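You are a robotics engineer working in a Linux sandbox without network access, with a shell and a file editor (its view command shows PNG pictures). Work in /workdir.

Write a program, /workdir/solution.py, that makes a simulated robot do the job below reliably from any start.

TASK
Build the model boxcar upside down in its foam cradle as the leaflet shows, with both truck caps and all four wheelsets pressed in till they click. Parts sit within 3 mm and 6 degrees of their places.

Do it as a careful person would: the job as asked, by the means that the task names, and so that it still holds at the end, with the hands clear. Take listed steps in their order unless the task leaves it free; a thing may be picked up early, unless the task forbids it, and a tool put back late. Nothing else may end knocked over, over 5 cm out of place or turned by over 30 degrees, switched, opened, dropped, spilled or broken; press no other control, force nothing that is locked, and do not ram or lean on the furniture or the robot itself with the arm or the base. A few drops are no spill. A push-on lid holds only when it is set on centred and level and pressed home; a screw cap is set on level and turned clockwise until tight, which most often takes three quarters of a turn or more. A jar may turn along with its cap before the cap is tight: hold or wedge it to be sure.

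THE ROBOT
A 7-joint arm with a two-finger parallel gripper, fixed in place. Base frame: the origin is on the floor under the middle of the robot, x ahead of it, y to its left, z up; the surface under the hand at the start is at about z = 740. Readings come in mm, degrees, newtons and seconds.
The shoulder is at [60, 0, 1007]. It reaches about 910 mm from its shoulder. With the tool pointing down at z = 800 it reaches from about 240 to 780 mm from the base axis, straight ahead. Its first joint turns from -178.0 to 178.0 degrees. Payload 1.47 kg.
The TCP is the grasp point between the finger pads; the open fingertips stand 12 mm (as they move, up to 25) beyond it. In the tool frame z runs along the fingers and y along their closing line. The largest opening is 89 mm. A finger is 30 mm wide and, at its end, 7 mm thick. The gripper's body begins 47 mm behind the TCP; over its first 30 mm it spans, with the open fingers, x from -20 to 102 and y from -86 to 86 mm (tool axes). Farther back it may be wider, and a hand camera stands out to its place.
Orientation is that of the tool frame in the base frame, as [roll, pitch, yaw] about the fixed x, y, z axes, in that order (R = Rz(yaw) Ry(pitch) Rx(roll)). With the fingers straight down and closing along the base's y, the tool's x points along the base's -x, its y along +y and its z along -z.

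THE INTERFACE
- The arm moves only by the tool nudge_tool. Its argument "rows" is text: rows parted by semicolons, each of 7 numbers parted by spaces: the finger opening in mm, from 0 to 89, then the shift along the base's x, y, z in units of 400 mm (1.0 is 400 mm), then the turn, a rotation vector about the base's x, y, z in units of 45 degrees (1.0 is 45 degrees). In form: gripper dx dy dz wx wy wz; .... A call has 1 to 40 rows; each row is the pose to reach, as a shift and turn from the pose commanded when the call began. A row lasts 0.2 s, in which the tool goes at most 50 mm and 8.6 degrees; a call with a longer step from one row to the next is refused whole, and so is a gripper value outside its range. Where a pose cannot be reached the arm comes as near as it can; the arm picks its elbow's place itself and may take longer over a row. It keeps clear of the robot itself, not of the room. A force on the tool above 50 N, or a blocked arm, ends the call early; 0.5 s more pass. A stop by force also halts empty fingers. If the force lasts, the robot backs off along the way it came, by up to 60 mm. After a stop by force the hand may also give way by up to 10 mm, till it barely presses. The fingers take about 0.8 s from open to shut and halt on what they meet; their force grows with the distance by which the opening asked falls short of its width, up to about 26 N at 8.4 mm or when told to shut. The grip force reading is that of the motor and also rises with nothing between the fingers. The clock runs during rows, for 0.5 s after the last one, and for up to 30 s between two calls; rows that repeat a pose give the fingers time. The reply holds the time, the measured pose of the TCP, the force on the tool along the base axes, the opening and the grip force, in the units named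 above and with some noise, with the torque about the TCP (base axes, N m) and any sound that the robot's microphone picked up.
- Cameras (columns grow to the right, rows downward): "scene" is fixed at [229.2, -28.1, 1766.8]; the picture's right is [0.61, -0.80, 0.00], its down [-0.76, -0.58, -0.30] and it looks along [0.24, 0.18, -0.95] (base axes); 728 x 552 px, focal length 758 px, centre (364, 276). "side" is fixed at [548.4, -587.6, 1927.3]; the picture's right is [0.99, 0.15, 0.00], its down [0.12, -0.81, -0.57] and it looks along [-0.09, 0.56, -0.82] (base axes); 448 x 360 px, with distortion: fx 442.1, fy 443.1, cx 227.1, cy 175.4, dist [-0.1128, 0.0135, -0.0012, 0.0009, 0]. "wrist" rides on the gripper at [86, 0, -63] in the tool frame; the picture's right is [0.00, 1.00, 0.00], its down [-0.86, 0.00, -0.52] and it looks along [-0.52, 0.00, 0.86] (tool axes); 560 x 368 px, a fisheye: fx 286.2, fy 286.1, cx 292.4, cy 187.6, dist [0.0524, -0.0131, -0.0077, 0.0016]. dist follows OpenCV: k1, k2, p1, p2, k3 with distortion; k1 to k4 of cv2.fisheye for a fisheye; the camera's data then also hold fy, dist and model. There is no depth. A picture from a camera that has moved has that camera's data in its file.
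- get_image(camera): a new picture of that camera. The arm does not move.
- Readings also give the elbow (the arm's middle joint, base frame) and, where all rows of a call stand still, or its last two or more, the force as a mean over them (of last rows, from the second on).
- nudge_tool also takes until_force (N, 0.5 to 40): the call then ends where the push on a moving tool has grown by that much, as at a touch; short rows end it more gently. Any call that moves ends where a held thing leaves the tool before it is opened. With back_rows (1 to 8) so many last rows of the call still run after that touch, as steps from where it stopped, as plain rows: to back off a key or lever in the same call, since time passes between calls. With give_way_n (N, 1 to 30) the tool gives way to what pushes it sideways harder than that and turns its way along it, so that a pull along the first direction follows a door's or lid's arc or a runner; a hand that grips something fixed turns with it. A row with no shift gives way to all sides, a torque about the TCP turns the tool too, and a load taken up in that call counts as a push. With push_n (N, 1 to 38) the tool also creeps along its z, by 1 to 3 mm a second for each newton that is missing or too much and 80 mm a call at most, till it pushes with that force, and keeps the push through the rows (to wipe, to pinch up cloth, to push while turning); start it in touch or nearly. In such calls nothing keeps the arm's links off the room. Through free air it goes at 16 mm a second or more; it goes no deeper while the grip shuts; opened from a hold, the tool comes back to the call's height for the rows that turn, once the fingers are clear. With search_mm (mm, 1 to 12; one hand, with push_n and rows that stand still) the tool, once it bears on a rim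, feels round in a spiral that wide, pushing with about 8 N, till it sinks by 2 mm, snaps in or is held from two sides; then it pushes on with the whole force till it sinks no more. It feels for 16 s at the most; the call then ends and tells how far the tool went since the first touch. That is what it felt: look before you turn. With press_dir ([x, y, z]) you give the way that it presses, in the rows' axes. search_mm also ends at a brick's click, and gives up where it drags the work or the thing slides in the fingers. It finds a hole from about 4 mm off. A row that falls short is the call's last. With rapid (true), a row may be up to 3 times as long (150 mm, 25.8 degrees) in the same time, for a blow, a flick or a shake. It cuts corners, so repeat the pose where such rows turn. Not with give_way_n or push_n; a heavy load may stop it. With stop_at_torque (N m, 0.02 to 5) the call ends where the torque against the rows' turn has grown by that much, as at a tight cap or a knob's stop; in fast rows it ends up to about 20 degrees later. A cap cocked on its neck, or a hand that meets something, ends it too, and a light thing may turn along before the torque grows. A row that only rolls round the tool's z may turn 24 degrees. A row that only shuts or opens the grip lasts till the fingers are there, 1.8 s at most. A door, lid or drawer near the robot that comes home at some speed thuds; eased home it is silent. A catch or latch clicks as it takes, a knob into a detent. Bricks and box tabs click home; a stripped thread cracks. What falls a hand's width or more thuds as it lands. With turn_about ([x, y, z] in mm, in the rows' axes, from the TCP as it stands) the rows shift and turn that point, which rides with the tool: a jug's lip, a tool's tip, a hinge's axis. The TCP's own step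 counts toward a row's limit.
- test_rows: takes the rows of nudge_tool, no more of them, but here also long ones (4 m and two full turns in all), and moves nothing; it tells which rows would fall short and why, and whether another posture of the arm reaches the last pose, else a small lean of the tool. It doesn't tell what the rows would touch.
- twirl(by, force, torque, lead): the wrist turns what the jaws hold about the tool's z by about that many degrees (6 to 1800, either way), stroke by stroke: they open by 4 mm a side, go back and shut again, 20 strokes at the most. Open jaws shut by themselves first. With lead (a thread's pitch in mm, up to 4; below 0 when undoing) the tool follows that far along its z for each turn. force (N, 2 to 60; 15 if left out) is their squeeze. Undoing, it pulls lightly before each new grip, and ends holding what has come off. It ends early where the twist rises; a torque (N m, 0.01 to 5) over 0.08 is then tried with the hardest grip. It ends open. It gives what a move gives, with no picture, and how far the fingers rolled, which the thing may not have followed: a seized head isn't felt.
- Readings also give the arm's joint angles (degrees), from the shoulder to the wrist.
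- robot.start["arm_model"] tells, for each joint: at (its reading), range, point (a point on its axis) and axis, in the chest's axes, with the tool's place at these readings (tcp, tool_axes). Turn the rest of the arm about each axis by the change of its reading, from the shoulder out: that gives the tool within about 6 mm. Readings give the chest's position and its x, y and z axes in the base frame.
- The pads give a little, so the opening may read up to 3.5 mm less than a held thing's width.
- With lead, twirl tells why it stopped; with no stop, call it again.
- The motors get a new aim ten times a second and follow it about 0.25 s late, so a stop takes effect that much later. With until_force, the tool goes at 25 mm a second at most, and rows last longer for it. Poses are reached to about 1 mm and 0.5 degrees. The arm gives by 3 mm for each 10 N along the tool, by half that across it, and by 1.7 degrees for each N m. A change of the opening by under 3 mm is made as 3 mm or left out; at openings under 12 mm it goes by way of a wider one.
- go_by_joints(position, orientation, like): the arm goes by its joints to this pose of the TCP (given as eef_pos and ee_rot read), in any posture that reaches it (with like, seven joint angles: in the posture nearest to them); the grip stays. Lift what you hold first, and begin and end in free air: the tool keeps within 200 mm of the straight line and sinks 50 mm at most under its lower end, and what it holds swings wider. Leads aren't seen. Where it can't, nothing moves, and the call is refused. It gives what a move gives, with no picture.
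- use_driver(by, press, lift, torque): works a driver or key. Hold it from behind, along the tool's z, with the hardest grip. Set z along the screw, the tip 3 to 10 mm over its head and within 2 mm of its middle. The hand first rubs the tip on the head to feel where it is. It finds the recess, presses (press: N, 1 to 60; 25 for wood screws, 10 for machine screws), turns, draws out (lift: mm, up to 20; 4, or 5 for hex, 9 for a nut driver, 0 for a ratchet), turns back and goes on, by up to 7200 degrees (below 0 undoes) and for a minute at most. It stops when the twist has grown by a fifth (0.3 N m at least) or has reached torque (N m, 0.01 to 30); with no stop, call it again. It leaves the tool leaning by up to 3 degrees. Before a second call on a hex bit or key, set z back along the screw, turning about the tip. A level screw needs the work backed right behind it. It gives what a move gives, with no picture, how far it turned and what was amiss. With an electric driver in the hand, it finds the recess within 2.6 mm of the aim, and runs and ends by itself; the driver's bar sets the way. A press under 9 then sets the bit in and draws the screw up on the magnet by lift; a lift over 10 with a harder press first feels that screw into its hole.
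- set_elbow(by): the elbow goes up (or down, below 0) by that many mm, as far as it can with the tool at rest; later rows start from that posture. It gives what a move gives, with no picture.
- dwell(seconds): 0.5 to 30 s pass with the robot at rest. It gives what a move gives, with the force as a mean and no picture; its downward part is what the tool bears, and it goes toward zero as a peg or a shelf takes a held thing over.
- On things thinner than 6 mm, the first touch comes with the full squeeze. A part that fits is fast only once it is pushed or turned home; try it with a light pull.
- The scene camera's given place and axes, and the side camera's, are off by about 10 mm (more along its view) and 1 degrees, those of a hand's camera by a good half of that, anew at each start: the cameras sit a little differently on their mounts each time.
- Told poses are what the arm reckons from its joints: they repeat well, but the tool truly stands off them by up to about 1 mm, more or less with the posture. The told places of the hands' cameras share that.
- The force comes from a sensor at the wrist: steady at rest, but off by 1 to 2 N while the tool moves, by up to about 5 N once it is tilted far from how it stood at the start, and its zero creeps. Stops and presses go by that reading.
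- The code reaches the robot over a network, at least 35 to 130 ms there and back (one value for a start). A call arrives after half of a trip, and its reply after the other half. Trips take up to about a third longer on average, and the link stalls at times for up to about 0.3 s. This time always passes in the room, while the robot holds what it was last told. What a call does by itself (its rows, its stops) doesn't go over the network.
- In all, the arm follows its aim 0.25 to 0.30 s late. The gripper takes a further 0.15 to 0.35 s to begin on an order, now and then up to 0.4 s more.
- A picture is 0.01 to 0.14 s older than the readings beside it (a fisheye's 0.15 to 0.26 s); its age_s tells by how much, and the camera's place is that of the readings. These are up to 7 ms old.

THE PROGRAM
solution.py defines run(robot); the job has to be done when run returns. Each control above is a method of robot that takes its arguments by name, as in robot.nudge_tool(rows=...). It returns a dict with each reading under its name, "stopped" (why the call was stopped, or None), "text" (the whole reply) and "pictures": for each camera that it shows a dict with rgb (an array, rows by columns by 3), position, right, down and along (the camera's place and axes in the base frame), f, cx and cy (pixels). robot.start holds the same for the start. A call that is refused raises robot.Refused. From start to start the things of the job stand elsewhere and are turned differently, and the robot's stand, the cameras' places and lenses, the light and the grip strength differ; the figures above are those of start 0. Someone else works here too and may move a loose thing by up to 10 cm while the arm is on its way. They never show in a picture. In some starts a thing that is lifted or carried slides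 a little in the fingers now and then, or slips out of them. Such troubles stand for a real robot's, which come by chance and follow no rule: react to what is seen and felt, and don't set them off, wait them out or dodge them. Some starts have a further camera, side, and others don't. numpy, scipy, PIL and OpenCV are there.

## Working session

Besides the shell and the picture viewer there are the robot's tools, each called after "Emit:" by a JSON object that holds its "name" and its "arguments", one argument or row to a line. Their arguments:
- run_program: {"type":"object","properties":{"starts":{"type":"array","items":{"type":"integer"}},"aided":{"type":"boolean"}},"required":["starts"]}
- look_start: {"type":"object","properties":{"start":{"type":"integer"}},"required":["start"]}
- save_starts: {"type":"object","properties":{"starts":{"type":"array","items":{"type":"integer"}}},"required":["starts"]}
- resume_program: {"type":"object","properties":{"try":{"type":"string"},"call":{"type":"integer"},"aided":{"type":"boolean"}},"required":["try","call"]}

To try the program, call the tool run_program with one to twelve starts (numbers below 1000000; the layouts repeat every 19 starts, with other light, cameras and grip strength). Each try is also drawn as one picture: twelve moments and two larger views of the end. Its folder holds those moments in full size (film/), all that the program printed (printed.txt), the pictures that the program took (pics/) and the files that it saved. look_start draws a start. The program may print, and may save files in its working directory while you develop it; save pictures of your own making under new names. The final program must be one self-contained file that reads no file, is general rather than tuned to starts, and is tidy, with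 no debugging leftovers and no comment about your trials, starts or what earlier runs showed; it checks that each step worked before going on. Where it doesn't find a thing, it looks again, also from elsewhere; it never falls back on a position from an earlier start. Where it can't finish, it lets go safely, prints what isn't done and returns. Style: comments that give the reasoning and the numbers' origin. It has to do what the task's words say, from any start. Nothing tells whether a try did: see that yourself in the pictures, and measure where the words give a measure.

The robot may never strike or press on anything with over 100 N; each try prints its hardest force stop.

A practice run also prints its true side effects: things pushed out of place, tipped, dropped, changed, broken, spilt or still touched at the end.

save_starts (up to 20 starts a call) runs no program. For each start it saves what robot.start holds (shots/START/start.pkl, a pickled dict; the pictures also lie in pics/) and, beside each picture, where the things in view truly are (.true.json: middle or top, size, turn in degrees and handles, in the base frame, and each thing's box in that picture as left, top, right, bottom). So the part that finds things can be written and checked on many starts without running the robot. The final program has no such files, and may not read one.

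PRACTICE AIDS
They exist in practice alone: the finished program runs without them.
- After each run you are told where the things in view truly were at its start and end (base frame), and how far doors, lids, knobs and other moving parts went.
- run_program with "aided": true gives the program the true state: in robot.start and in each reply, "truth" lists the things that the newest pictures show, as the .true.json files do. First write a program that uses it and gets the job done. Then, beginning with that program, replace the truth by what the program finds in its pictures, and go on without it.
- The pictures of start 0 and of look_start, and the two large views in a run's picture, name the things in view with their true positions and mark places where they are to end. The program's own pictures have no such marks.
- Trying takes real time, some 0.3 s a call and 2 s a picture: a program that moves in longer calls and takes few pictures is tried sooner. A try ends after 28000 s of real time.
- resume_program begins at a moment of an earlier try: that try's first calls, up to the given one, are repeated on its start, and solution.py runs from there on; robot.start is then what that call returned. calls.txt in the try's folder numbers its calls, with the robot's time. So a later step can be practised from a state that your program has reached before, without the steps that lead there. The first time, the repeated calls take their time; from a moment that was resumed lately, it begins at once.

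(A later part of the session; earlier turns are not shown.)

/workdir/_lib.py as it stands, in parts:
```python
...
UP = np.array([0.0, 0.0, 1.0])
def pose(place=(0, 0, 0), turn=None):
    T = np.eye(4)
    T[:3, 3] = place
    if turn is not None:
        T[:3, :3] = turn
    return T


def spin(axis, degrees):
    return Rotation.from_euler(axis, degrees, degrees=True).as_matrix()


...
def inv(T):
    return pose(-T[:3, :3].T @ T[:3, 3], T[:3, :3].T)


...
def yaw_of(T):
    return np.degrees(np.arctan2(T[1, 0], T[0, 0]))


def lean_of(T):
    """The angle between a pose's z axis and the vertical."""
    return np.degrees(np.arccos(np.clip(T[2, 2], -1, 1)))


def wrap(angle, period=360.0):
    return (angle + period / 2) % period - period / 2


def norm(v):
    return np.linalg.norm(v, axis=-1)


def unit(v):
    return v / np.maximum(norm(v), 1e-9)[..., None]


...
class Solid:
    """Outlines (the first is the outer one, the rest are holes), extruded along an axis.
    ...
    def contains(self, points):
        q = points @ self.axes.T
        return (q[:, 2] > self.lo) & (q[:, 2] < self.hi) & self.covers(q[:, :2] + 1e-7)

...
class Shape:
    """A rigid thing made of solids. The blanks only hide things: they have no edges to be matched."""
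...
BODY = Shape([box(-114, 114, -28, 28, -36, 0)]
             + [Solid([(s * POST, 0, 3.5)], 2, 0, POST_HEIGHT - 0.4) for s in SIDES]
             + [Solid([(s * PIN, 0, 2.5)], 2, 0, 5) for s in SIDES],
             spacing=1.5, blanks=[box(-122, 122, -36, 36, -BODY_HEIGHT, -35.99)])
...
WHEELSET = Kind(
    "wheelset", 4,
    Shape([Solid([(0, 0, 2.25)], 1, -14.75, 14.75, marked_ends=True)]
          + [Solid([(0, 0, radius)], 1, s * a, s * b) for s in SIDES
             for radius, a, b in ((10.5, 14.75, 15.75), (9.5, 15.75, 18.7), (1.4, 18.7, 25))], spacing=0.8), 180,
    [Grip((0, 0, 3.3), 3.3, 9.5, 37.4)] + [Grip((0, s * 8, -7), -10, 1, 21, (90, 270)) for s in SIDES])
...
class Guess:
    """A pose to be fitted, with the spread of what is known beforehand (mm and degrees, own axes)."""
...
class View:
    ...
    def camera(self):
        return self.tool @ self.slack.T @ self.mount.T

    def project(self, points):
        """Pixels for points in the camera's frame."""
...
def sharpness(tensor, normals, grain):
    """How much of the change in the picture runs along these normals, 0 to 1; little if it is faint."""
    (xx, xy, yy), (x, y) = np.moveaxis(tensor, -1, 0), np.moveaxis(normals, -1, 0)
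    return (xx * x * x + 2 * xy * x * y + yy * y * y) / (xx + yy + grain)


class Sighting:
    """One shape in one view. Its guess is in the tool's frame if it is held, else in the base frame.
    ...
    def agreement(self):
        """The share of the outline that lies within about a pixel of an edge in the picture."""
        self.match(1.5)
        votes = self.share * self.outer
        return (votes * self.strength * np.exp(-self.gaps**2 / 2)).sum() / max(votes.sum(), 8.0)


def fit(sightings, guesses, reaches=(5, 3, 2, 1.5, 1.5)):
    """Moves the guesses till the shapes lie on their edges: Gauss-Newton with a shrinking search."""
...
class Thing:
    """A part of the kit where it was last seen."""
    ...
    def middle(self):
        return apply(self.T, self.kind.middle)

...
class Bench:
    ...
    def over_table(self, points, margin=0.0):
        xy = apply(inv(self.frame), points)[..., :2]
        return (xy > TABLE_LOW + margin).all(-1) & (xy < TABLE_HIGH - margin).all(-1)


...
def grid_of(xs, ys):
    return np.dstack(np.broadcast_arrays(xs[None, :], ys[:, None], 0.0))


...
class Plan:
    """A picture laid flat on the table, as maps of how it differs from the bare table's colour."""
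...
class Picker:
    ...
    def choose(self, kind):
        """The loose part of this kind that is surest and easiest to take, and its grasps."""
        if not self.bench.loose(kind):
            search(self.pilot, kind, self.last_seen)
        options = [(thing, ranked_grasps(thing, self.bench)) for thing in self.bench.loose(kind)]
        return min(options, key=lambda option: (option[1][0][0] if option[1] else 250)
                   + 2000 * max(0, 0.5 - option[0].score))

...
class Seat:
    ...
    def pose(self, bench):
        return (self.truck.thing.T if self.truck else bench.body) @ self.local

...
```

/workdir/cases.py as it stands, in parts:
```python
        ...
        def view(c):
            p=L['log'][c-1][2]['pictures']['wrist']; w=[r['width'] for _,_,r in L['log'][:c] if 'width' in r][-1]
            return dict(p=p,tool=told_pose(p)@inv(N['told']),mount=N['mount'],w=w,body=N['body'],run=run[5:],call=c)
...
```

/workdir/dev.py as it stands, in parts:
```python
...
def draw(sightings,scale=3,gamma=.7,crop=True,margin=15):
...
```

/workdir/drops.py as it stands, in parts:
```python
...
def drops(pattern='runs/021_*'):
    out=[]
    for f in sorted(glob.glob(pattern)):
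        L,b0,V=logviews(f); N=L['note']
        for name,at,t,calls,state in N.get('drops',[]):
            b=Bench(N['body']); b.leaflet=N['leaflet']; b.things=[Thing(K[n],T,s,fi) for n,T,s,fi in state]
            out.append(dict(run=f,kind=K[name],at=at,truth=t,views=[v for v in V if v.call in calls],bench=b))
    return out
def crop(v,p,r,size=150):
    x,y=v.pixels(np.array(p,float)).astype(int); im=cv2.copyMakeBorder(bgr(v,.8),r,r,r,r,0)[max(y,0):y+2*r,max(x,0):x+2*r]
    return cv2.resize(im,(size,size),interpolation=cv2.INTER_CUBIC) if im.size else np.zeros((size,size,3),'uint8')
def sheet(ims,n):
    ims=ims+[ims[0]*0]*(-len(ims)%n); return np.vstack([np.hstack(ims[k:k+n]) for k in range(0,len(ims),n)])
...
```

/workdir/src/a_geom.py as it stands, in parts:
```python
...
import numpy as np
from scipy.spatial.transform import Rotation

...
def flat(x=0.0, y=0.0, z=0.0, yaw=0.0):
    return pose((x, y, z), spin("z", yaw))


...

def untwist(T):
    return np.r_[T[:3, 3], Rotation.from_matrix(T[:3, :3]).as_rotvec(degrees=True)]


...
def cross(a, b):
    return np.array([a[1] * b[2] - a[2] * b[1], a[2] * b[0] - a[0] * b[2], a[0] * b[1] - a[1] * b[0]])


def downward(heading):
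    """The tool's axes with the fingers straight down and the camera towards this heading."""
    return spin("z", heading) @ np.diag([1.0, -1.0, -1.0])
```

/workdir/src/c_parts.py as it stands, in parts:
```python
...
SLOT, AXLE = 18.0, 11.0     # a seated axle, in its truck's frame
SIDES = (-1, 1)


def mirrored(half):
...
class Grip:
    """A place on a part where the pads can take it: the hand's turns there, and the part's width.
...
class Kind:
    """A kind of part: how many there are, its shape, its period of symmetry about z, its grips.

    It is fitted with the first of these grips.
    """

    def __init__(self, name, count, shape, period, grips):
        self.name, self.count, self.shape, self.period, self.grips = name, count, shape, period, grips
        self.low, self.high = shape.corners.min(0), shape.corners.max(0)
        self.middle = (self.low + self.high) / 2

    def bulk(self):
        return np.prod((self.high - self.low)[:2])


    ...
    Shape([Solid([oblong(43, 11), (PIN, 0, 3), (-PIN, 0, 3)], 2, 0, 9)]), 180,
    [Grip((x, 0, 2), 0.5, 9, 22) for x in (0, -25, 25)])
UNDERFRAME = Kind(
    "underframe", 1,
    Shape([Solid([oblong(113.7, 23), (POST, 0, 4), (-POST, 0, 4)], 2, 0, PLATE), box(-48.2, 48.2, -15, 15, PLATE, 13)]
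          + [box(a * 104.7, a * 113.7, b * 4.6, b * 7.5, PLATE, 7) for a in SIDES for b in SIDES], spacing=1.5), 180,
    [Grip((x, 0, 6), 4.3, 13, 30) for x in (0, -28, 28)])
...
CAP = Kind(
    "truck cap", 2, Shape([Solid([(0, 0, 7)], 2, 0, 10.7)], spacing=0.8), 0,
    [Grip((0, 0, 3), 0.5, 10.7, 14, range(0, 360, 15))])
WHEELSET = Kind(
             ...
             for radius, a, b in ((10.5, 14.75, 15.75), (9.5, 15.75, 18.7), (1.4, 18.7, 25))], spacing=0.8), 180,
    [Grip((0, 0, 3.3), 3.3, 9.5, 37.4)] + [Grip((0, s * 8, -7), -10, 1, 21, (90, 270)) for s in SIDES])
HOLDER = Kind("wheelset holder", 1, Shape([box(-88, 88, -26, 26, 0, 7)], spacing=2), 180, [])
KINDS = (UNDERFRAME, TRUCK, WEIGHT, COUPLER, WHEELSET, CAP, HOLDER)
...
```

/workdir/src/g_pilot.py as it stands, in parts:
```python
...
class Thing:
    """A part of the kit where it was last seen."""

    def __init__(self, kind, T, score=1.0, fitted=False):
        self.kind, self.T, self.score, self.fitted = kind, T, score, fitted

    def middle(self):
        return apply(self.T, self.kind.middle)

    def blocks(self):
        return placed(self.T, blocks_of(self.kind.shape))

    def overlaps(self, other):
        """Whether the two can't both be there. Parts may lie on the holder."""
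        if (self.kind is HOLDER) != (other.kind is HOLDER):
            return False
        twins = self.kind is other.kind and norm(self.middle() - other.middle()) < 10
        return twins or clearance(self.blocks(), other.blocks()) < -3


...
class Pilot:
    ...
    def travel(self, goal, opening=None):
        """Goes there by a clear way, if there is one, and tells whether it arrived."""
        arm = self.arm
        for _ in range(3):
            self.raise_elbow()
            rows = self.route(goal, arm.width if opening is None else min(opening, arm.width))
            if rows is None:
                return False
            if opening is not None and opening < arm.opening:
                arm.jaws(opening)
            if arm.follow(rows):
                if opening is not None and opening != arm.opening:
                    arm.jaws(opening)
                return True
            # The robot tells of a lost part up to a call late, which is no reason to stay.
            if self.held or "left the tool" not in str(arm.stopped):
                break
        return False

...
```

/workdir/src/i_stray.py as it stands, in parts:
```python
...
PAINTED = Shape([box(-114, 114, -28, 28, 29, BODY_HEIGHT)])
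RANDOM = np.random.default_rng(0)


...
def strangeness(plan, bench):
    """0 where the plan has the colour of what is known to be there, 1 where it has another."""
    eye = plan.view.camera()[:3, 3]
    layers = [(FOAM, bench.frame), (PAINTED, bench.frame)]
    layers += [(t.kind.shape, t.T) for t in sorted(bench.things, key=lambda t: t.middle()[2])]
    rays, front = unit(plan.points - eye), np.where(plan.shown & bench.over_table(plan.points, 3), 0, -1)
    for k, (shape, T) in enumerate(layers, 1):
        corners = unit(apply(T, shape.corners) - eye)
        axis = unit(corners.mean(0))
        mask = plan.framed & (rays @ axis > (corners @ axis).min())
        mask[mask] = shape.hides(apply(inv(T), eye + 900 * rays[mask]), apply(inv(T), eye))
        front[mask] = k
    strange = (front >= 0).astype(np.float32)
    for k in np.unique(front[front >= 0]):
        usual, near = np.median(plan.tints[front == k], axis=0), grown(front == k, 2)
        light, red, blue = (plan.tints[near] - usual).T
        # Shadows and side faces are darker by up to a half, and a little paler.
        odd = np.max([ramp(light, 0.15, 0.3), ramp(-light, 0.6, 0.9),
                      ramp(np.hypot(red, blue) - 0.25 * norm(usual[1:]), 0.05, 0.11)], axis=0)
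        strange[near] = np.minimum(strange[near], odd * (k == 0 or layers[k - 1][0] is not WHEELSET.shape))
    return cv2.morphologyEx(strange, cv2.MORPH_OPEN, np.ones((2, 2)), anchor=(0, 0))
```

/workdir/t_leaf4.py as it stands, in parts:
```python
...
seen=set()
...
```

View /workdir/v/a.png

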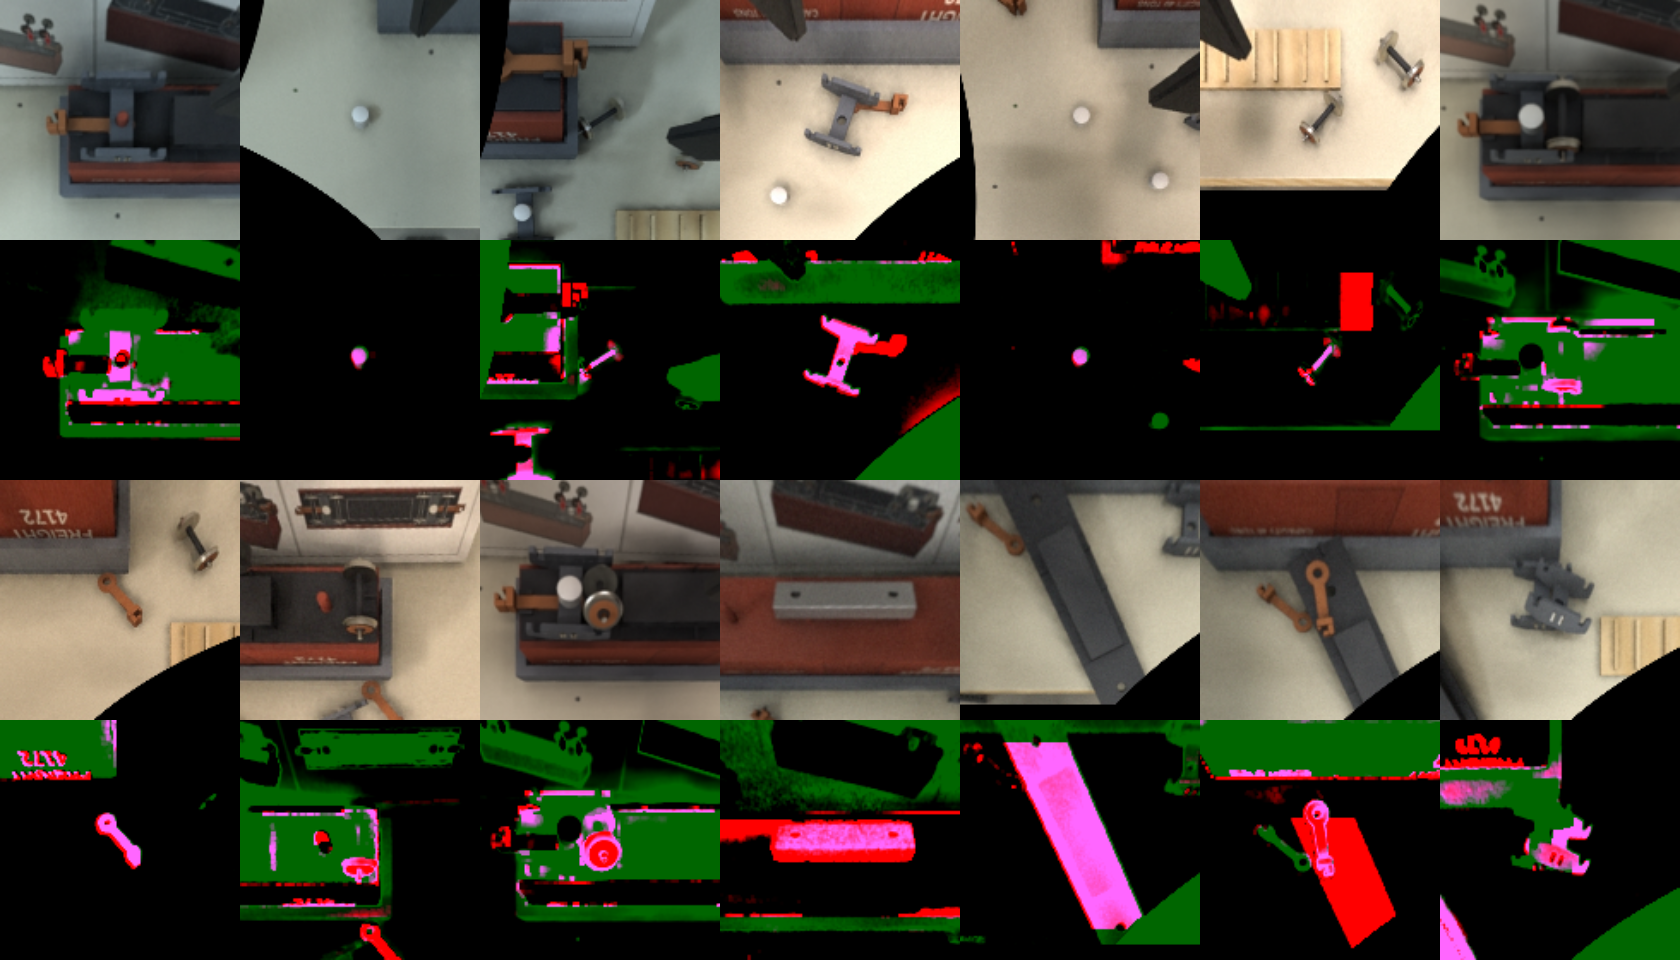

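```bash
cd /workdir && python - <<'E'
p='src/i_stray.py'; s=open(p).read()
s=s.replace("    return cv2.morphologyEx(strange, cv2.MORPH_OPEN, np.ones((2, 2)), anchor=(0, 0))\n","    return cv2.medianBlur(strange, 3)\n")
s+='''

def twists(six):
    """The poses for an array of shifts and rotation vectors."""
    T = np.tile(np.eye(4), (len(six), 1, 1))
    T[:, :3, :3], T[:, :3, 3] = Rotation.from_rotvec(six[:, 3:], degrees=True).as_matrix(), six[:, :3]
    return T


class Hunt:
    """The search for a part's pose in pictures from several sides. Its poses are those of the part's middle."""

    def __init__(self, kind, views, bench):
        self.kind, self.bench, self.plans, self.votes = kind, bench, [Plan(view, bench) for view in views], []
        for plan in self.plans:
            # For the part speaks its own colour in a strange place, against it a known thing of another colour.
            strange = strangeness(plan, bench)
            alike = np.maximum(plan.maps[kind], strange * (kind is WHEELSET))
            votes = plan.framed * (strange * alike - (1 - alike) * (1 - 0.7 * strange))
            self.votes.append(votes.astype(np.float32))
        self.rows = kind.shape.rows[RANDOM.permutation(len(kind.shape.rows))[:120]] - [kind.middle, *np.zeros((3, 3))]
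        self.inner = self.rows[:, 0] - 0.8 * (self.rows[:, 2] + self.rows[:, 3])
        self.radii = np.sqrt((self.inner**2).mean(0).sum() - (self.inner**2).mean(0))  # about its three axes

    def colour(self, points, votes):
        """The mean vote of the pictures on these points."""
        total = 0
        for plan, vote in zip(self.plans, votes):
            eye, corner = plan.view.camera()[:3, 3], plan.points[0, 0]
            rays = (points - eye) @ spin("z", plan.yaw)
            cells = (rays * ((corner - eye)[2] / rays[..., 2:]) + (eye - corner) @ spin("z", plan.yaw)) / plan.STEP
            total = total + cv2.remap(vote, cells[..., :2].astype(np.float32), None, cv2.INTER_LINEAR)
        return total / len(votes) - 0.3 * np.clip(self.bench.level - points[..., 2], 0, 5)

    def edges(self, poses):
        """How well the part's edges lie on edges of the pictures, in each of these poses."""
        total = 0
        for plan in self.plans:
            T = inv(plan.view.camera()) @ poses
            rows = np.einsum("nij,mkj->knmi", T[:, :3, :3], self.rows, optimize=True)
            points = rows[0] + T[:, None, :3, 3]
            uv = plan.view.project(points)
            normals = unit(plan.view.project(points + 0.1 * rows[1]) - uv)[..., ::-1] * [1, -1]
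            faces = ((rows[2:] * points).sum(-1) < 0).sum(0)
            tensor = cv2.remap(plan.view.tensor, uv.astype(np.float32), None, cv2.INTER_LINEAR)
            total = total + (sharpness(tensor, normals, 20) ** 2 * np.choose(faces, (0, 1, 0.5))).mean(1)
        return total / len(self.plans)

    def merit(self, poses, votes, sharp):
        points = np.swapaxes(poses[:, :3, :3] @ self.inner[:120 if sharp else 60].T, 1, 2) + poses[:, None, :3, 3]
        return self.colour(points, votes).mean(1) + (2 * self.edges(poses) if sharp else 0)

    def climb(self, poses, steps, blur, sharp):
        """Tries random moves of these sizes (mm) on each pose, and keeps what gains. The best come first."""
        votes = [cv2.GaussianBlur(vote, (0, 0), blur) for vote in self.votes]
        merits = self.merit(poses, votes, sharp)
        for step in steps:
            moves = RANDOM.normal(size=(len(poses), 6)) * (RANDOM.random((len(poses), 6)) < 0.5)
            tried = poses @ twists(moves * step * np.r_[1, 1, 1, np.degrees(1 / self.radii)])
            gains = self.merit(tried, votes, sharp) - merits
            poses[gains > 0], merits = tried[gains > 0], merits + np.maximum(gains, 0)
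        return poses[np.argsort(-merits)]

    def distinct(self, poses, count, apart):
        """The first few of these poses that differ by so much."""
        spreads = poses[:, :3, :3] * self.inner.var(0) @ np.swapaxes(poses[:, :3, :3], 1, 2)
        marks = np.c_[poses[:, :3, 3], spreads.reshape(-1, 9) / self.radii.max()]
        kept, left = [], np.arange(len(poses))
        while len(left) and len(kept) < count:
            kept.append(left[0])
            left = left[norm(marks[left] - marks[left[0]]) > apart]
        return poses[kept]

    def seeds(self, near, reach):
        """Random poses with a point of the part where the pictures agree on its colour."""
        steps = np.arange(-reach, reach, 3.0)
        floor = grid_of(near[0] + steps, near[1] + steps) + self.bench.level * UP
        points = np.vstack([floor + z * UP for z in np.arange(2, 100, 4.0)])
        chances = np.clip(self.colour(points, self.votes), 0.001, 1) ** 3 * self.bench.over_table(points)
        chances *= np.exp(-norm((points - near)[..., :2]) / 60)
        count = 12000
        poses = twists(np.c_[np.zeros((count, 5)), RANDOM.uniform(-180, 180, count)])
        # Most parts land about upright.
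        poses[:, :3, :3] = poses[:, :3, :3] @ Rotation.from_quat(
            RANDOM.normal(size=(count, 4)) + RANDOM.choice([0, 8], (count, 1)) * [0, 0, 0, 1]).as_matrix()
        poses[:, :3, 3] = RANDOM.choice(points.reshape(-1, 3), count, p=(chances / chances.sum()).ravel())
        return poses @ twists(np.c_[-RANDOM.choice(self.inner, count), np.zeros((count, 3))])

    def judge(self, T):
        """Fits the part from this pose to all the pictures: (merit, thing)."""
        guess = Guess(T @ pose(-self.kind.middle), [3, 3, 3, 8, 8, 8])
        sightings = []
        for plan in self.plans:
            screens = [Sighting(plan.view, shape, Guess(S, np.ones(6))) for shape, S in
                       [(BODY, self.bench.body)] + [(t.kind.shape, t.T) for t in self.bench.things
                                                    if norm(t.middle() - T[:3, 3]) < 60 + t.kind.high[0]]]
            sightings.append(Sighting(plan.view, self.kind.shape, guess, screens=screens))
        fit(sightings, [guess], (3, 2, 1.5, 1.5))
        evidence = sum(s.evidence() for s in sightings) / max(30, sum(s.share.sum() for s in sightings))
        colour = self.merit((guess.T @ pose(self.kind.middle))[None], self.votes, False)[0]
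        self.dev.append((round(evidence, 2), round(colour, 2)))
        return evidence + 0.5 * colour, Thing(self.kind, guess.T, np.mean([s.agreement() for s in sightings]))

    def run(self, near, reach):
        self.dev = []
        poses = self.climb(self.seeds(near, reach), [], 2, False)[:500]
        poses = self.distinct(self.climb(poses, np.geomspace(5, 1, 50), 1, False), 12, 3)
        # A part's outline looks much the same when it is turned over or end for end.
        turns = np.array([pose(turn=turn) for turn in Rotation.create_group("O").as_matrix()])
        poses = self.climb((poses[:, None] @ turns).reshape(-1, 4, 4), np.geomspace(3, 1, 30), 1, False)
        poses = self.climb(poses[:100], np.geomspace(2, 0.4, 50), 0.5, True)
        return max((self.judge(T) for T in poses[:8]), key=lambda result: result[0])
'''
open(p,'w').write(s)
E
cat > t_stray.py <<'E'
from drops import *
import time
D=drops(*sys.argv[2:]); ims=[]
for i in (eval(sys.argv[1]) or range(len(D))):
    d=D[i]; b=d['bench']; t=d['truth']; t0=time.time(); k=d['kind']
    h=Hunt(k,d['views'][-3:],b); t1=time.time()
    m,th=h.run(d['at'],150)
    print(i,k.name[-7:],'%.1f+%.1fs'%(t1-t0,time.time()-t1),'merit %.2f agree %.2f'%(m,th.score),'err',(th.middle()-t['centre']).round(),'tilt',round(lean_of(th.T)),t['tilt'],'yaw',round(wrap(yaw_of(th.T)-t['yaw'],k.period or 1)),' '.join('%.2f/%.2f'%x for x in sorted(h.dev,key=lambda x:-x[0]-.5*x[1])[:3]),flush=True)
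    v=d['views'][-3]; im=draw([Sighting(v,k.shape,Guess(th.T,np.ones(6)))],3,margin=20); im=cv2.resize(im,(200,200),interpolation=cv2.INTER_AREA) if im.size else np.zeros((200,200,3),'uint8'); cv2.putText(im,str(i),(3,18),0,.6,(0,0,255),2); ims.append(im)
cv2.imwrite('v/a.png',sheet(ims,8))
E
python t_stray.py 0
```

```text
0 k frame 0.9+2.2s merit 0.28 agree 0.42 err [ 1. -2. -9.] tilt 80 0 yaw 28 0.06/0.43 0.06/0.40 0.05/0.39
1 k frame 0.4+2.7s merit 0.71 agree 0.85 err [0. 0. 1.] tilt 1 0 yaw 0 0.36/0.70 0.36/0.70 0.36/0.70
2 uck cap 0.3+1.4s merit 0.37 agree 0.69 err [-0. -0.  2.] tilt 179 0 yaw 0 0.28/0.19 0.28/0.18 0.28/0.18
3 heelset 0.5+2.5s merit 0.42 agree 0.39 err [-79.  61.   4.] tilt 72 80 yaw -82 -0.02/0.88 -0.02/0.88 -0.02/0.88
4 coupler 0.4+2.0s merit 0.88 agree 0.91 err [-0. -0.  1.] tilt 1 0 yaw 0 0.48/0.80 0.48/0.80 0.48/0.80
5 coupler 0.4+2.0s merit 0.85 agree 0.92 err [ 1. -0.  0.] tilt 0 0 yaw 0 0.48/0.76 0.48/0.76 0.48/0.76
6 k frame 0.3+2.7s merit 0.72 agree 0.89 err [ 1. -0.  1.] tilt 6 6 yaw 0 0.43/0.59 0.43/0.59 0.43/0.59
7 k frame 0.4+2.8s merit 0.73 agree 0.89 err [0. 0. 0.] tilt 0 0 yaw 0 0.42/0.62 0.42/0.62 0.42/0.62
8 uck cap 0.3+1.4s merit 0.50 agree 0.76 err [1. 1. 1.] tilt 175 0 yaw 0 0.42/0.16 0.41/0.15 0.40/0.15
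9 heelset 0.3+2.4s merit 0.20 agree 0.07 err [59. 17. -1.] tilt 20 4 yaw 40 -0.22/0.84 -0.22/0.84 -0.22/0.83
10 heelset 1.0+2.6s merit 0.46 agree 0.62 err [-0. -1.  0.] tilt 41 10 yaw 2 0.13/0.67 0.06/0.70 0.05/0.72
11 coupler 0.4+2.0s merit 0.89 agree 0.89 err [0. 0. 1.] tilt 170 170 yaw 0 0.47/0.85 0.47/0.85 0.47/0.85
12 coupler 0.4+2.0s merit 0.81 agree 0.89 err [-0. -0.  1.] tilt 170 170 yaw 0 0.41/0.79 0.41/0.79 0.41/0.79
13 k frame 0.3+2.8s merit 0.74 agree 0.91 err [0. 0. 0.] tilt 0 0 yaw 0 0.42/0.63 0.42/0.63 0.42/0.63
14 k frame 0.4+2.9s merit 0.69 agree 0.90 err [1. 0. 1.] tilt 0 0 yaw 0 0.42/0.54 0.42/0.54 0.42/0.54
15 uck cap 0.3+1.5s merit 0.58 agree 0.82 err [ 0. -0.  1.] tilt 179 0 yaw 0 0.46/0.24 0.46/0.21 0.46/0.20
16 uck cap 0.4+1.5s merit 0.62 agree 0.82 err [0. 0. 0.] tilt 180 0 yaw 0 0.49/0.25 0.50/0.23 0.49/0.25
17 heelset 0.9+2.5s merit 0.52 agree 0.69 err [-0.  0.  0.] tilt 170 15 yaw 0 0.19/0.67 0.18/0.60 0.16/0.62
18 heelset 1.1+2.6s merit 0.63 agree 0.78 err [1. 1. 1.] tilt 39 37 yaw 10 0.29/0.69 0.28/0.70 0.28/0.67
19  weight 1.0+1.7s merit 0.41 agree 0.81 err [ 2. -1.  6.] tilt 126 25 yaw 0 0.24/0.35 0.15/0.42 0.08/0.55
20 erframe 0.4+2.4s merit 0.23 agree 0.31 err [ -6. -15.   2.] tilt 113 9 yaw -6 -0.07/0.59 -0.07/0.59 -0.07/0.55
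21 coupler 0.3+2.0s merit 0.65 agree 0.75 err [-1. -2.  2.] tilt 1 0 yaw 0 0.30/0.71 0.29/0.71 0.29/0.71
22 coupler 0.5+2.0s merit 0.56 agree 0.71 err [ 0. -0.  1.] tilt 12 9 yaw 0 0.23/0.66 0.23/0.66 0.23/0.65
23 k frame 0.4+2.4s merit 0.32 agree 0.30 err [-115.   23.    3.] tilt 64 27 yaw 50 -0.10/0.84 -0.08/0.79 -0.11/0.79
24 uck cap 0.4+1.5s merit 0.24 agree 0.66 err [ 1. -1.  2.] tilt 69 86 yaw 0 0.18/0.11 0.18/0.10 0.18/0.10
```

```bash
cd /workdir && python - <<'E'
p='src/i_stray.py'; s=open(p).read()
s=s.replace('''            self.votes.append(votes.astype(np.float32))
''','''            # A patch that is much wider than the part is something else.
            around = cv2.GaussianBlur(np.maximum(votes, 0), (0, 0), 16 if kind is UNDERFRAME else 6)
            self.votes.append((votes - 2 * np.maximum(around - 0.55, 0)).astype(np.float32))
''')
a=s.index("    def run(self")
s=s[:a]+'''    def run(self, near, reach):
        self.dev = []
        poses = self.climb(self.seeds(near, reach), [], 2, False)[:1000]
        poses = self.climb(poses, np.geomspace(5, 1, 50), 1, False)
        poses = self.climb(self.distinct(poses, 150, 2), np.geomspace(2, 0.5, 40), 0.5, True)
        # A part's outline looks much the same when it is turned over or end for end.
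        turns = np.array([pose(turn=turn) for turn in Rotation.create_group("O").as_matrix()])
        poses = self.climb((self.distinct(poses, 8, 3)[:, None] @ turns).reshape(-1, 4, 4), np.geomspace(3, 1, 30), 1, False)
        poses = self.climb(poses[:100], np.geomspace(2, 0.4, 70), 0.5, True)
        return max((self.judge(T) for T in poses[:12]), key=lambda result: result[0])
'''
open(p,'w').write(s)
p='src/c_parts.py'; s=open(p).read()
s=s.replace('''    "truck cap", 2, Shape([Solid([(0, 0, 7)], 2, 0, 10.7)], spacing=0.8), 0,''','''    "truck cap", 2,
    Shape([Solid([(0, 0, 7), (0, 0, 3.7)], 2, 0, 7), Solid([(0, 0, 7)], 2, 7, 10.7)], spacing=0.8), 0,''')
open(p,'w').write(s)
E
python t_stray.py 0
```

```text
0 k frame 0.9+4.2s merit 0.46 agree 0.70 err [-0. -0.  1.] tilt 1 0 yaw 0 0.25/0.42 0.25/0.39 0.05/0.41
1 k frame 0.4+4.7s merit 0.71 agree 0.85 err [0. 0. 1.] tilt 1 0 yaw 0 0.36/0.70 0.36/0.70 0.36/0.70
2 uck cap 0.3+1.9s merit 0.33 agree 0.62 err [-1. -1.  4.] tilt 22 0 yaw 0 0.19/0.28 0.22/0.21 0.18/0.27
3 heelset 0.5+4.8s merit 0.36 agree 0.40 err [-79.  60.   5.] tilt 36 80 yaw 53 -0.01/0.75 -0.01/0.74 -0.02/0.75
4 coupler 0.4+3.7s merit 0.89 agree 0.91 err [-0. -0.  1.] tilt 1 0 yaw 0 0.48/0.82 0.48/0.82 0.48/0.82
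5 coupler 0.4+3.7s merit 0.88 agree 0.92 err [ 1. -0.  0.] tilt 1 0 yaw 0 0.48/0.80 0.48/0.80 0.48/0.80
6 k frame 0.3+4.9s merit 0.72 agree 0.89 err [ 1. -0.  1.] tilt 6 6 yaw 0 0.43/0.58 0.43/0.58 0.43/0.58
7 k frame 0.4+4.9s merit 0.71 agree 0.89 err [0. 0. 0.] tilt 0 0 yaw 0 0.42/0.58 0.42/0.58 0.42/0.58
8 uck cap 0.3+1.8s merit 0.41 agree 0.67 err [1. 0. 1.] tilt 1 0 yaw 0 0.31/0.21 0.30/0.21 0.31/0.17
9 heelset 0.3+4.4s merit 0.13 agree 0.07 err [59. 17. -1.] tilt 73 4 yaw 40 -0.22/0.69 -0.22/0.69 -0.22/0.68
10 heelset 1.0+4.6s merit 0.49 agree 0.62 err [-0. -1. -0.] tilt 91 10 yaw 51 0.14/0.69 0.14/0.62 0.13/0.62
11 coupler 0.4+3.7s merit 0.89 agree 0.89 err [0. 0. 1.] tilt 170 170 yaw 0 0.47/0.85 0.47/0.85 0.47/0.85
12 coupler 0.4+3.8s merit 0.83 agree 0.89 err [-0. -0.  1.] tilt 170 170 yaw 0 0.41/0.84 0.41/0.84 0.41/0.84
13 k frame 0.3+4.9s merit 0.74 agree 0.91 err [0. 0. 0.] tilt 0 0 yaw 0 0.42/0.63 0.42/0.63 0.42/0.63
14 k frame 0.4+5.1s merit 0.74 agree 0.89 err [1. 0. 1.] tilt 0 0 yaw 0 0.42/0.64 0.42/0.64 0.42/0.64
15 uck cap 0.3+2.2s merit 0.39 agree 0.72 err [ 0. -0.  1.] tilt 0 0 yaw 0 0.33/0.13 0.32/0.15 0.32/0.14
16 uck cap 0.4+2.0s merit 0.52 agree 0.73 err [0. 0. 1.] tilt 0 0 yaw 0 0.35/0.34 0.35/0.34 0.34/0.34
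17 heelset 0.9+4.4s merit 0.47 agree 0.66 err [-1.  1. -0.] tilt 4 15 yaw 2 0.18/0.58 0.18/0.57 0.18/0.56
18 heelset 1.0+4.5s merit 0.57 agree 0.78 err [1. 1. 1.] tilt 124 37 yaw 34 0.28/0.59 0.28/0.58 0.28/0.58
19  weight 0.9+3.3s merit 0.43 agree 0.83 err [ 1. -2.  1.] tilt 155 25 yaw 0 0.32/0.22 0.15/0.43 0.15/0.41
20 erframe 0.4+4.6s merit 0.34 agree 0.52 err [ -2. -10.  -1.] tilt 9 9 yaw -1 0.19/0.30 0.19/0.20 0.14/0.24
21 coupler 0.3+3.8s merit 0.65 agree 0.75 err [-1. -2.  2.] tilt 1 0 yaw 0 0.30/0.71 0.30/0.71 0.29/0.71
22 coupler 0.5+3.7s merit 0.58 agree 0.71 err [ 0. -0.  1.] tilt 12 9 yaw 0 0.23/0.68 0.23/0.68 0.23/0.68
23 k frame 0.4+4.5s merit 0.21 agree 0.43 err [-102.   49.    6.] tilt 84 27 yaw 24 0.00/0.41 -0.03/0.46 -0.04/0.43
24 uck cap 0.4+2.7s merit 0.22 agree 0.58 err [ 1. -1.  2.] tilt 113 86 yaw 0 0.09/0.25 0.12/0.18 0.09/0.24
```

View /workdir/v/a.png

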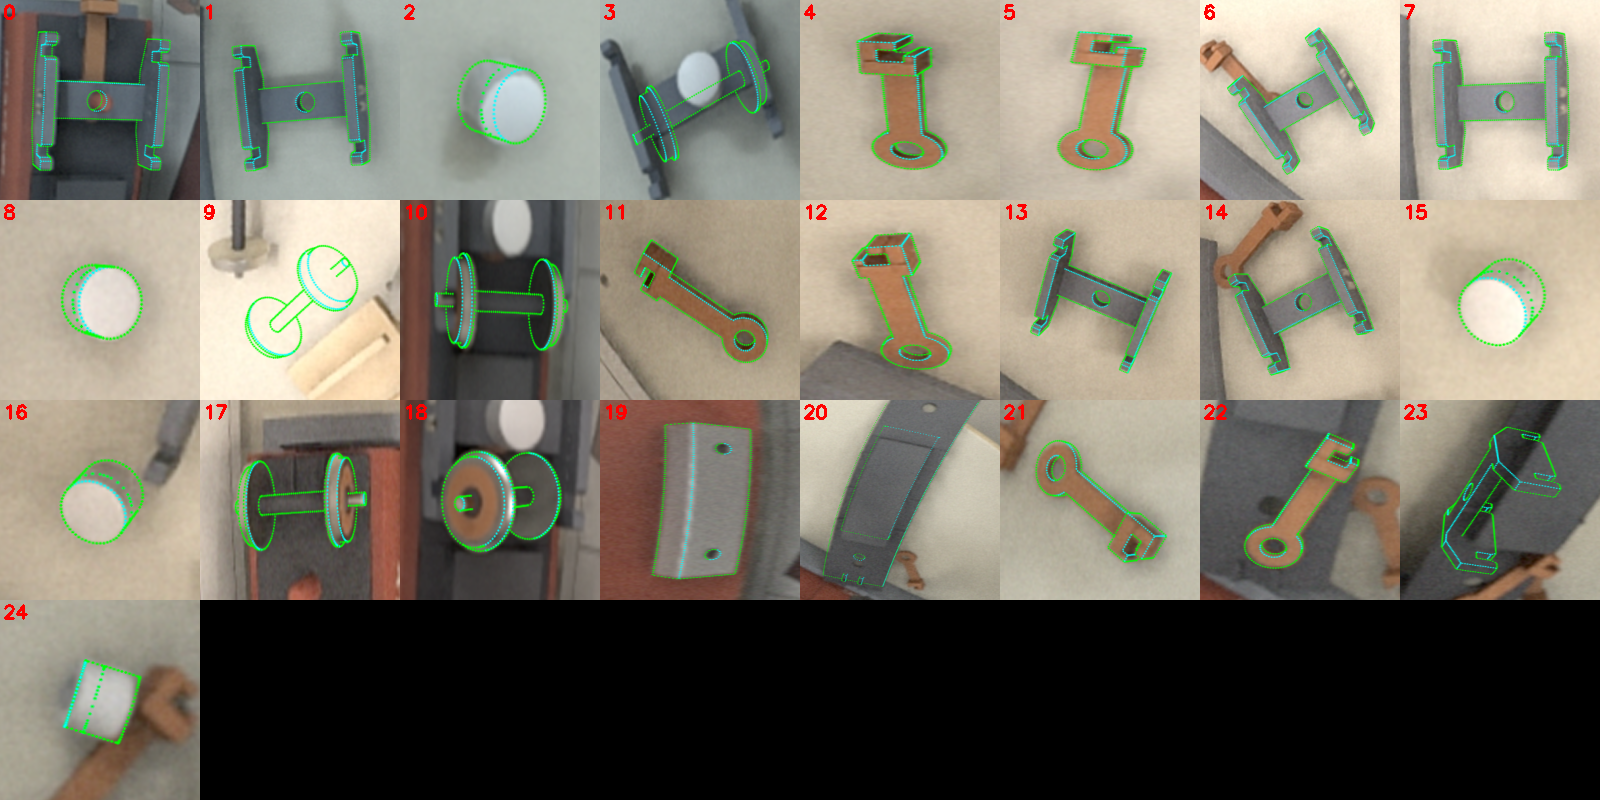

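```bash
cd /workdir && python - <<'E'
p='src/a_geom.py'; s=open(p).read()
s=s.replace("from scipy.spatial.transform import Rotation","from scipy.spatial import ConvexHull\nfrom scipy.spatial.transform import Rotation")
s=s.replace('''def untwist(T):''','''def twists(sixes):
    T = np.tile(np.eye(4), (len(sixes), 1, 1))
    T[:, :3, :3], T[:, :3, 3] = Rotation.from_rotvec(sixes[:, 3:], degrees=True).as_matrix(), sixes[:, :3]
    return T


def untwist(T):''')
s=s.replace('''def downward(heading):''','''def tipping(start, end, about=np.zeros(3)):
    """The least turn about a point that takes one direction to another."""
    axis = cross(start, end)
    turn = Rotation.from_rotvec(unit(axis) * np.arctan2(norm(axis), start @ end)).as_matrix()
    return pose(about - turn @ about, turn)


def downward(heading):''')
open(p,'w').write(s)
p='src/c_parts.py'; s=open(p).read()
s=s.replace('''    Shape([Solid([(0, 0, 7), (0, 0, 3.7)], 2, 0, 7), Solid([(0, 0, 7)], 2, 7, 10.7)], spacing=0.8), 0,''','''    Shape([Solid([(0, 0, 7), (0, 0, 3.7)], 2, 0, 10.7)], spacing=0.8, blanks=[Solid([(0, 0, 5)], 2, 7, 10.7)]), 0,''')
s=s.replace('''    It is fitted with the first of these grips.
    """

    def __init__(self, name, count, shape, period, grips):
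        self.name, self.count, self.shape, self.period, self.grips = name, count, shape, period, grips
        self.low, self.high = shape.corners.min(0), shape.corners.max(0)
        self.middle = (self.low + self.high) / 2

    def bulk(self):
        return np.prod((self.high - self.low)[:2])
''','''    It is fitted with the first of these grips. The rolls are the turns about y that leave it as it was.
    """

    def __init__(self, name, count, shape, period, grips, rolls=(0,)):
        self.name, self.count, self.shape, self.period, self.grips = name, count, shape, period, grips
        self.low, self.high = shape.corners.min(0), shape.corners.max(0)
        self.middle = (self.low + self.high) / 2
        self.rolls = np.array([tipping(UP, UP) @ pose(self.middle, spin("y", roll)) @ pose(-self.middle) for roll in rolls])

    def bulk(self):
        return np.prod((self.high - self.low)[:2])

    def righted(self, T):
        """Of the poses that look the same as this one, the most upright."""
        return min(T @ self.rolls, key=lean_of)

    @functools.cached_property
    def hull(self):
        """The centre of mass, and the normals of the convex hull's faces over their distances from it."""
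        points = RANDOM.uniform(self.low, self.high, (20000, 3))
        centre = points[np.any([solid.contains(points) for solid in self.shape.solids], axis=0)].mean(0)
        faces = ConvexHull(self.shape.corners - centre).equations
        return centre, faces[:, :3] / -faces[:, 3:]

    def rest(self, down):
        """Which of its directions ends up down, if it is let go with this one down.

        It tips onto the face that lies under its centre of mass, again and again.
        """
        faces = self.hull[1]
        for _ in range(6):
            down = faces[(down @ faces.T).argmax(-1)]
        return unit(down)
'''.replace("tipping(UP, UP) @ ",""))
s=s.replace('''    [Grip((x, 0, 2), 0.5, 9, 22) for x in (0, -25, 25)])''','''    [Grip((x, 0, 2), 0.5, 9, 22) for x in (0, -25, 25)], rolls=(0, 180))''')
s=s.replace('''(90, 270)) for s in SIDES])
HOLDER''','''(90, 270)) for s in SIDES],
    rolls=range(0, 360, 2))
HOLDER''')
s=s.replace("SIDES = (-1, 1)\n","SIDES = (-1, 1)\nRANDOM = np.random.default_rng(0)\n")
open(p,'w').write(s)
p='src/g_pilot.py'; s=open(p).read()
s=s.replace('''    """A part of the kit where it was last seen."""

    def __init__(self, kind, T, score=1.0, fitted=False):
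        self.kind, self.T, self.score, self.fitted = kind, T, score, fitted
''','''    """A part of the kit where it was last seen. It is askew unless it stands upright on the table."""

    def __init__(self, kind, T, score=1.0, fitted=False):
        self.kind, self.T, self.score, self.fitted = kind, T, score, fitted
        self.askew = self.seen_round = False
''')
open(p,'w').write(s)
p='src/i_stray.py'; s=open(p).read()
s=s.replace("RANDOM = np.random.default_rng(0)\n","")
a=s.index("def twists("); b=s.index("class Hunt")
s=s[:a]+'''def votes_for(kind, plan, bench):
    """For a part speaks its own colour in a strange place; against it, a known thing of another colour."""
    strange = strangeness(plan, bench)
    alike = np.maximum(plan.maps[kind], strange * (kind is WHEELSET))
    votes = plan.framed * (strange * alike - (1 - alike) * (1 - 0.7 * strange))
    # A patch that is much wider than the part is something else.
    around = cv2.GaussianBlur(np.maximum(votes, 0), (0, 0), 16 if kind is UNDERFRAME else 6)
    return (votes - 2 * np.maximum(around - 0.55, 0)).astype(np.float32)


'''+s[b:]
a=s.index("        self.kind, self.bench, self.plans"); b=s.index("        self.rows = kind")
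s=s[:a]+'''        self.kind, self.bench, self.plans = kind, bench, [Plan(view, bench) for view in views]
        self.votes, self.tried = [votes_for(kind, plan, bench) for plan in self.plans], []
'''+s[b:]
s=s.replace('''        chances *= np.exp(-norm((points - near)[..., :2]) / 60)
''','''        chances *= np.exp(-norm((points - near)[..., :2]) / 60)
        for place in self.tried:
            chances[norm((points - place)[..., :2]) < 45] *= 1e-3
''')
a=s.index("    def judge(")
s=s[:a]+'''    def judge(self, T, askew=True):
        """Fits the part from this pose to all the pictures: (merit, thing)."""
        guess, sightings = Guess(T, [3, 3, 3, 8, 8, 8]), []
        known = [(t.kind.shape, t.T) for t in self.bench.things if norm(t.middle() - T[:3, 3]) < 60 + t.kind.high[0]]
        for plan in self.plans:
            screens = [Sighting(plan.view, shape, Guess(S, np.ones(6))) for shape, S in known + [(BODY, self.bench.body)]]
            sightings.append(Sighting(plan.view, self.kind.shape, guess, screens=screens))
        if not askew:
            guess.spread[2:5] = 0.3, 0.01, 0.01
        fit(sightings, [guess], (3, 2, 1.5, 1.5))
        evidence = sum(s.evidence() for s in sightings) / max(30, sum(s.share.sum() for s in sightings))
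        colour = self.merit((guess.T @ pose(self.kind.middle))[None], self.votes, False)[0]
        thing = Thing(self.kind, self.kind.righted(guess.T), np.mean([s.agreement() for s in sightings]))
        thing.askew, thing.seen_round = askew, True
        self.dev.append((round(evidence, 2), round(colour, 2)))
        return evidence + 0.3 * colour, thing

    def find(self, near, reach):
        """The likeliest pose, by a random search on the colours and then on the edges: (merit, thing)."""
        self.dev = []
        poses = self.climb(self.seeds(near, reach), [], 2, False)[:1000]
        poses = self.climb(poses, np.geomspace(5, 1, 50), 1, False)
        poses = self.climb(self.distinct(poses, 150, 2), np.geomspace(2, 0.5, 40), 0.5, True)
        # A part's outline looks much the same when it is turned over or end for end.
        turns = np.array([pose(turn=turn) for turn in Rotation.create_group("O").as_matrix()])
        poses = (self.distinct(poses, 8, 3)[:, None] @ turns).reshape(-1, 4, 4)
        poses = self.climb(poses, np.geomspace(3, 1, 30), 1, False)
        poses = self.climb(poses[:100], np.geomspace(2, 0.4, 70), 0.5, True)
        merit, thing = max((self.judge(T) for T in poses[:12] @ pose(-self.kind.middle)), key=lambda result: result[0])
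        self.tried.append(thing.middle())
        # If it lies about upright on the table, it is likeliest to lie quite so.
        upright = flat(*thing.middle()[:2], self.bench.level, yaw_of(thing.T))
        upright = self.judge(upright @ flat(*-self.kind.middle[:2], -self.kind.low[2]), askew=False)
        return upright if upright[0] > merit - 0.03 else (merit, thing)
'''
open(p,'w').write(s)
p='t_stray.py'; s=open(p).read()
s=s.replace("    m,th=h.run(d['at'],150)\n","""    R=[]
    for _ in range(3):
        R.append(h.find(d['at'],150))
        if R[-1][0]>.3: break
    m,th=max(R,key=lambda r:r[0])
""").replace("'%.1f+%.1fs'%(t1-t0,time.time()-t1),","'%.0fs'%(time.time()-t0),[round(float(r[0]),2) for r in R],'askew' if th.askew else 'flat',").replace("""' '.join('%.2f/%.2f'%x for x in sorted(h.dev,key=lambda x:-x[0]-.5*x[1])[:3]),""","")
open(p,'w').write(s)
E
python t_stray.py 0; cat > v/b.py <<'E'
import sys; sys.path.insert(0,'/workdir')
from drops import *
D=drops(); ims=[crop(v,D[i]['truth']['centre'],22,250) for i in (24,2) for v in D[i]['views'][-3:]]
cv2.imwrite('v/b.png',sheet(ims,6))
E
python v/b.py
```

```text
0 k frame 5s [0.38] askew merit 0.38 agree 0.70 err [-0. -0.  1.] tilt 1 0 yaw 0
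1 k frame 5s [0.57] flat merit 0.57 agree 0.85 err [0. 0. 1.] tilt 0 0 yaw 0
2 uck cap 3s [0.31] flat merit 0.31 agree 0.66 err [-1. -0.  1.] tilt 0 0 yaw 0
3 heelset 14s [0.21, 0.21, 0.13] askew merit 0.21 agree 0.39 err [-79.  60.   3.] tilt 15 80 yaw 62
4 coupler 4s [0.72] flat merit 0.72 agree 0.91 err [-0. -0.  1.] tilt 0 0 yaw 0
5 coupler 4s [0.7] flat merit 0.70 agree 0.92 err [ 1. -0.  0.] tilt 0 0 yaw 0
6 k frame 5s [0.62] askew merit 0.62 agree 0.89 err [ 1. -0.  1.] tilt 6 6 yaw 0
7 k frame 5s [0.61] flat merit 0.61 agree 0.88 err [0. 0. 0.] tilt 0 0 yaw 0
8 uck cap 3s [0.48] flat merit 0.48 agree 0.75 err [1. 0. 0.] tilt 0 0 yaw 0
9 heelset 13s [0.0, 0.06, 0.09] askew merit 0.09 agree 0.55 err [-116.  219.   12.] tilt 66 4 yaw -70
10 heelset 6s [0.32] askew merit 0.32 agree 0.62 err [-0. -1.  0.] tilt 2 10 yaw 0
11 coupler 4s [0.72] askew merit 0.72 agree 0.89 err [0. 0. 1.] tilt 170 170 yaw 0
12 coupler 4s [0.65] askew merit 0.65 agree 0.89 err [-0. -0.  1.] tilt 170 170 yaw 0
13 k frame 5s [0.59] flat merit 0.59 agree 0.91 err [0. 0. 0.] tilt 0 0 yaw 0
14 k frame 6s [0.58] flat merit 0.58 agree 0.89 err [1. 0. 1.] tilt 0 0 yaw 0
15 uck cap 3s [0.52] flat merit 0.52 agree 0.82 err [ 0. -0.  0.] tilt 0 0 yaw 0
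16 uck cap 3s [0.58] flat merit 0.58 agree 0.82 err [0. 0. 0.] tilt 0 0 yaw 0
17 heelset 5s [0.37] askew merit 0.37 agree 0.66 err [-1.  1. -0.] tilt 3 15 yaw 2
18 heelset 6s [0.46] askew merit 0.46 agree 0.78 err [1. 1. 1.] tilt 37 37 yaw 2
19  weight 4s [0.39] askew merit 0.39 agree 0.83 err [ 1. -2.  1.] tilt 26 25 yaw 0
20 erframe 14s [0.22, 0.14, 0.27] askew merit 0.27 agree 0.64 err [-1. -2. -5.] tilt 171 9 yaw -1
21 coupler 4s [0.48] flat merit 0.48 agree 0.73 err [-1. -2.  1.] tilt 0 0 yaw 0
22 coupler 4s [0.42] askew merit 0.42 agree 0.71 err [ 0. -0.  1.] tilt 13 9 yaw 0
23 k frame 14s [0.13, 0.09, 0.24] askew merit 0.24 agree 0.63 err [-0. -1.  1.] tilt 27 27 yaw 0
24 uck cap 9s [0.24, 0.24, 0.37] askew merit 0.37 agree 0.19 err [-12.  29. 106.] tilt 37 86 yaw 0
```

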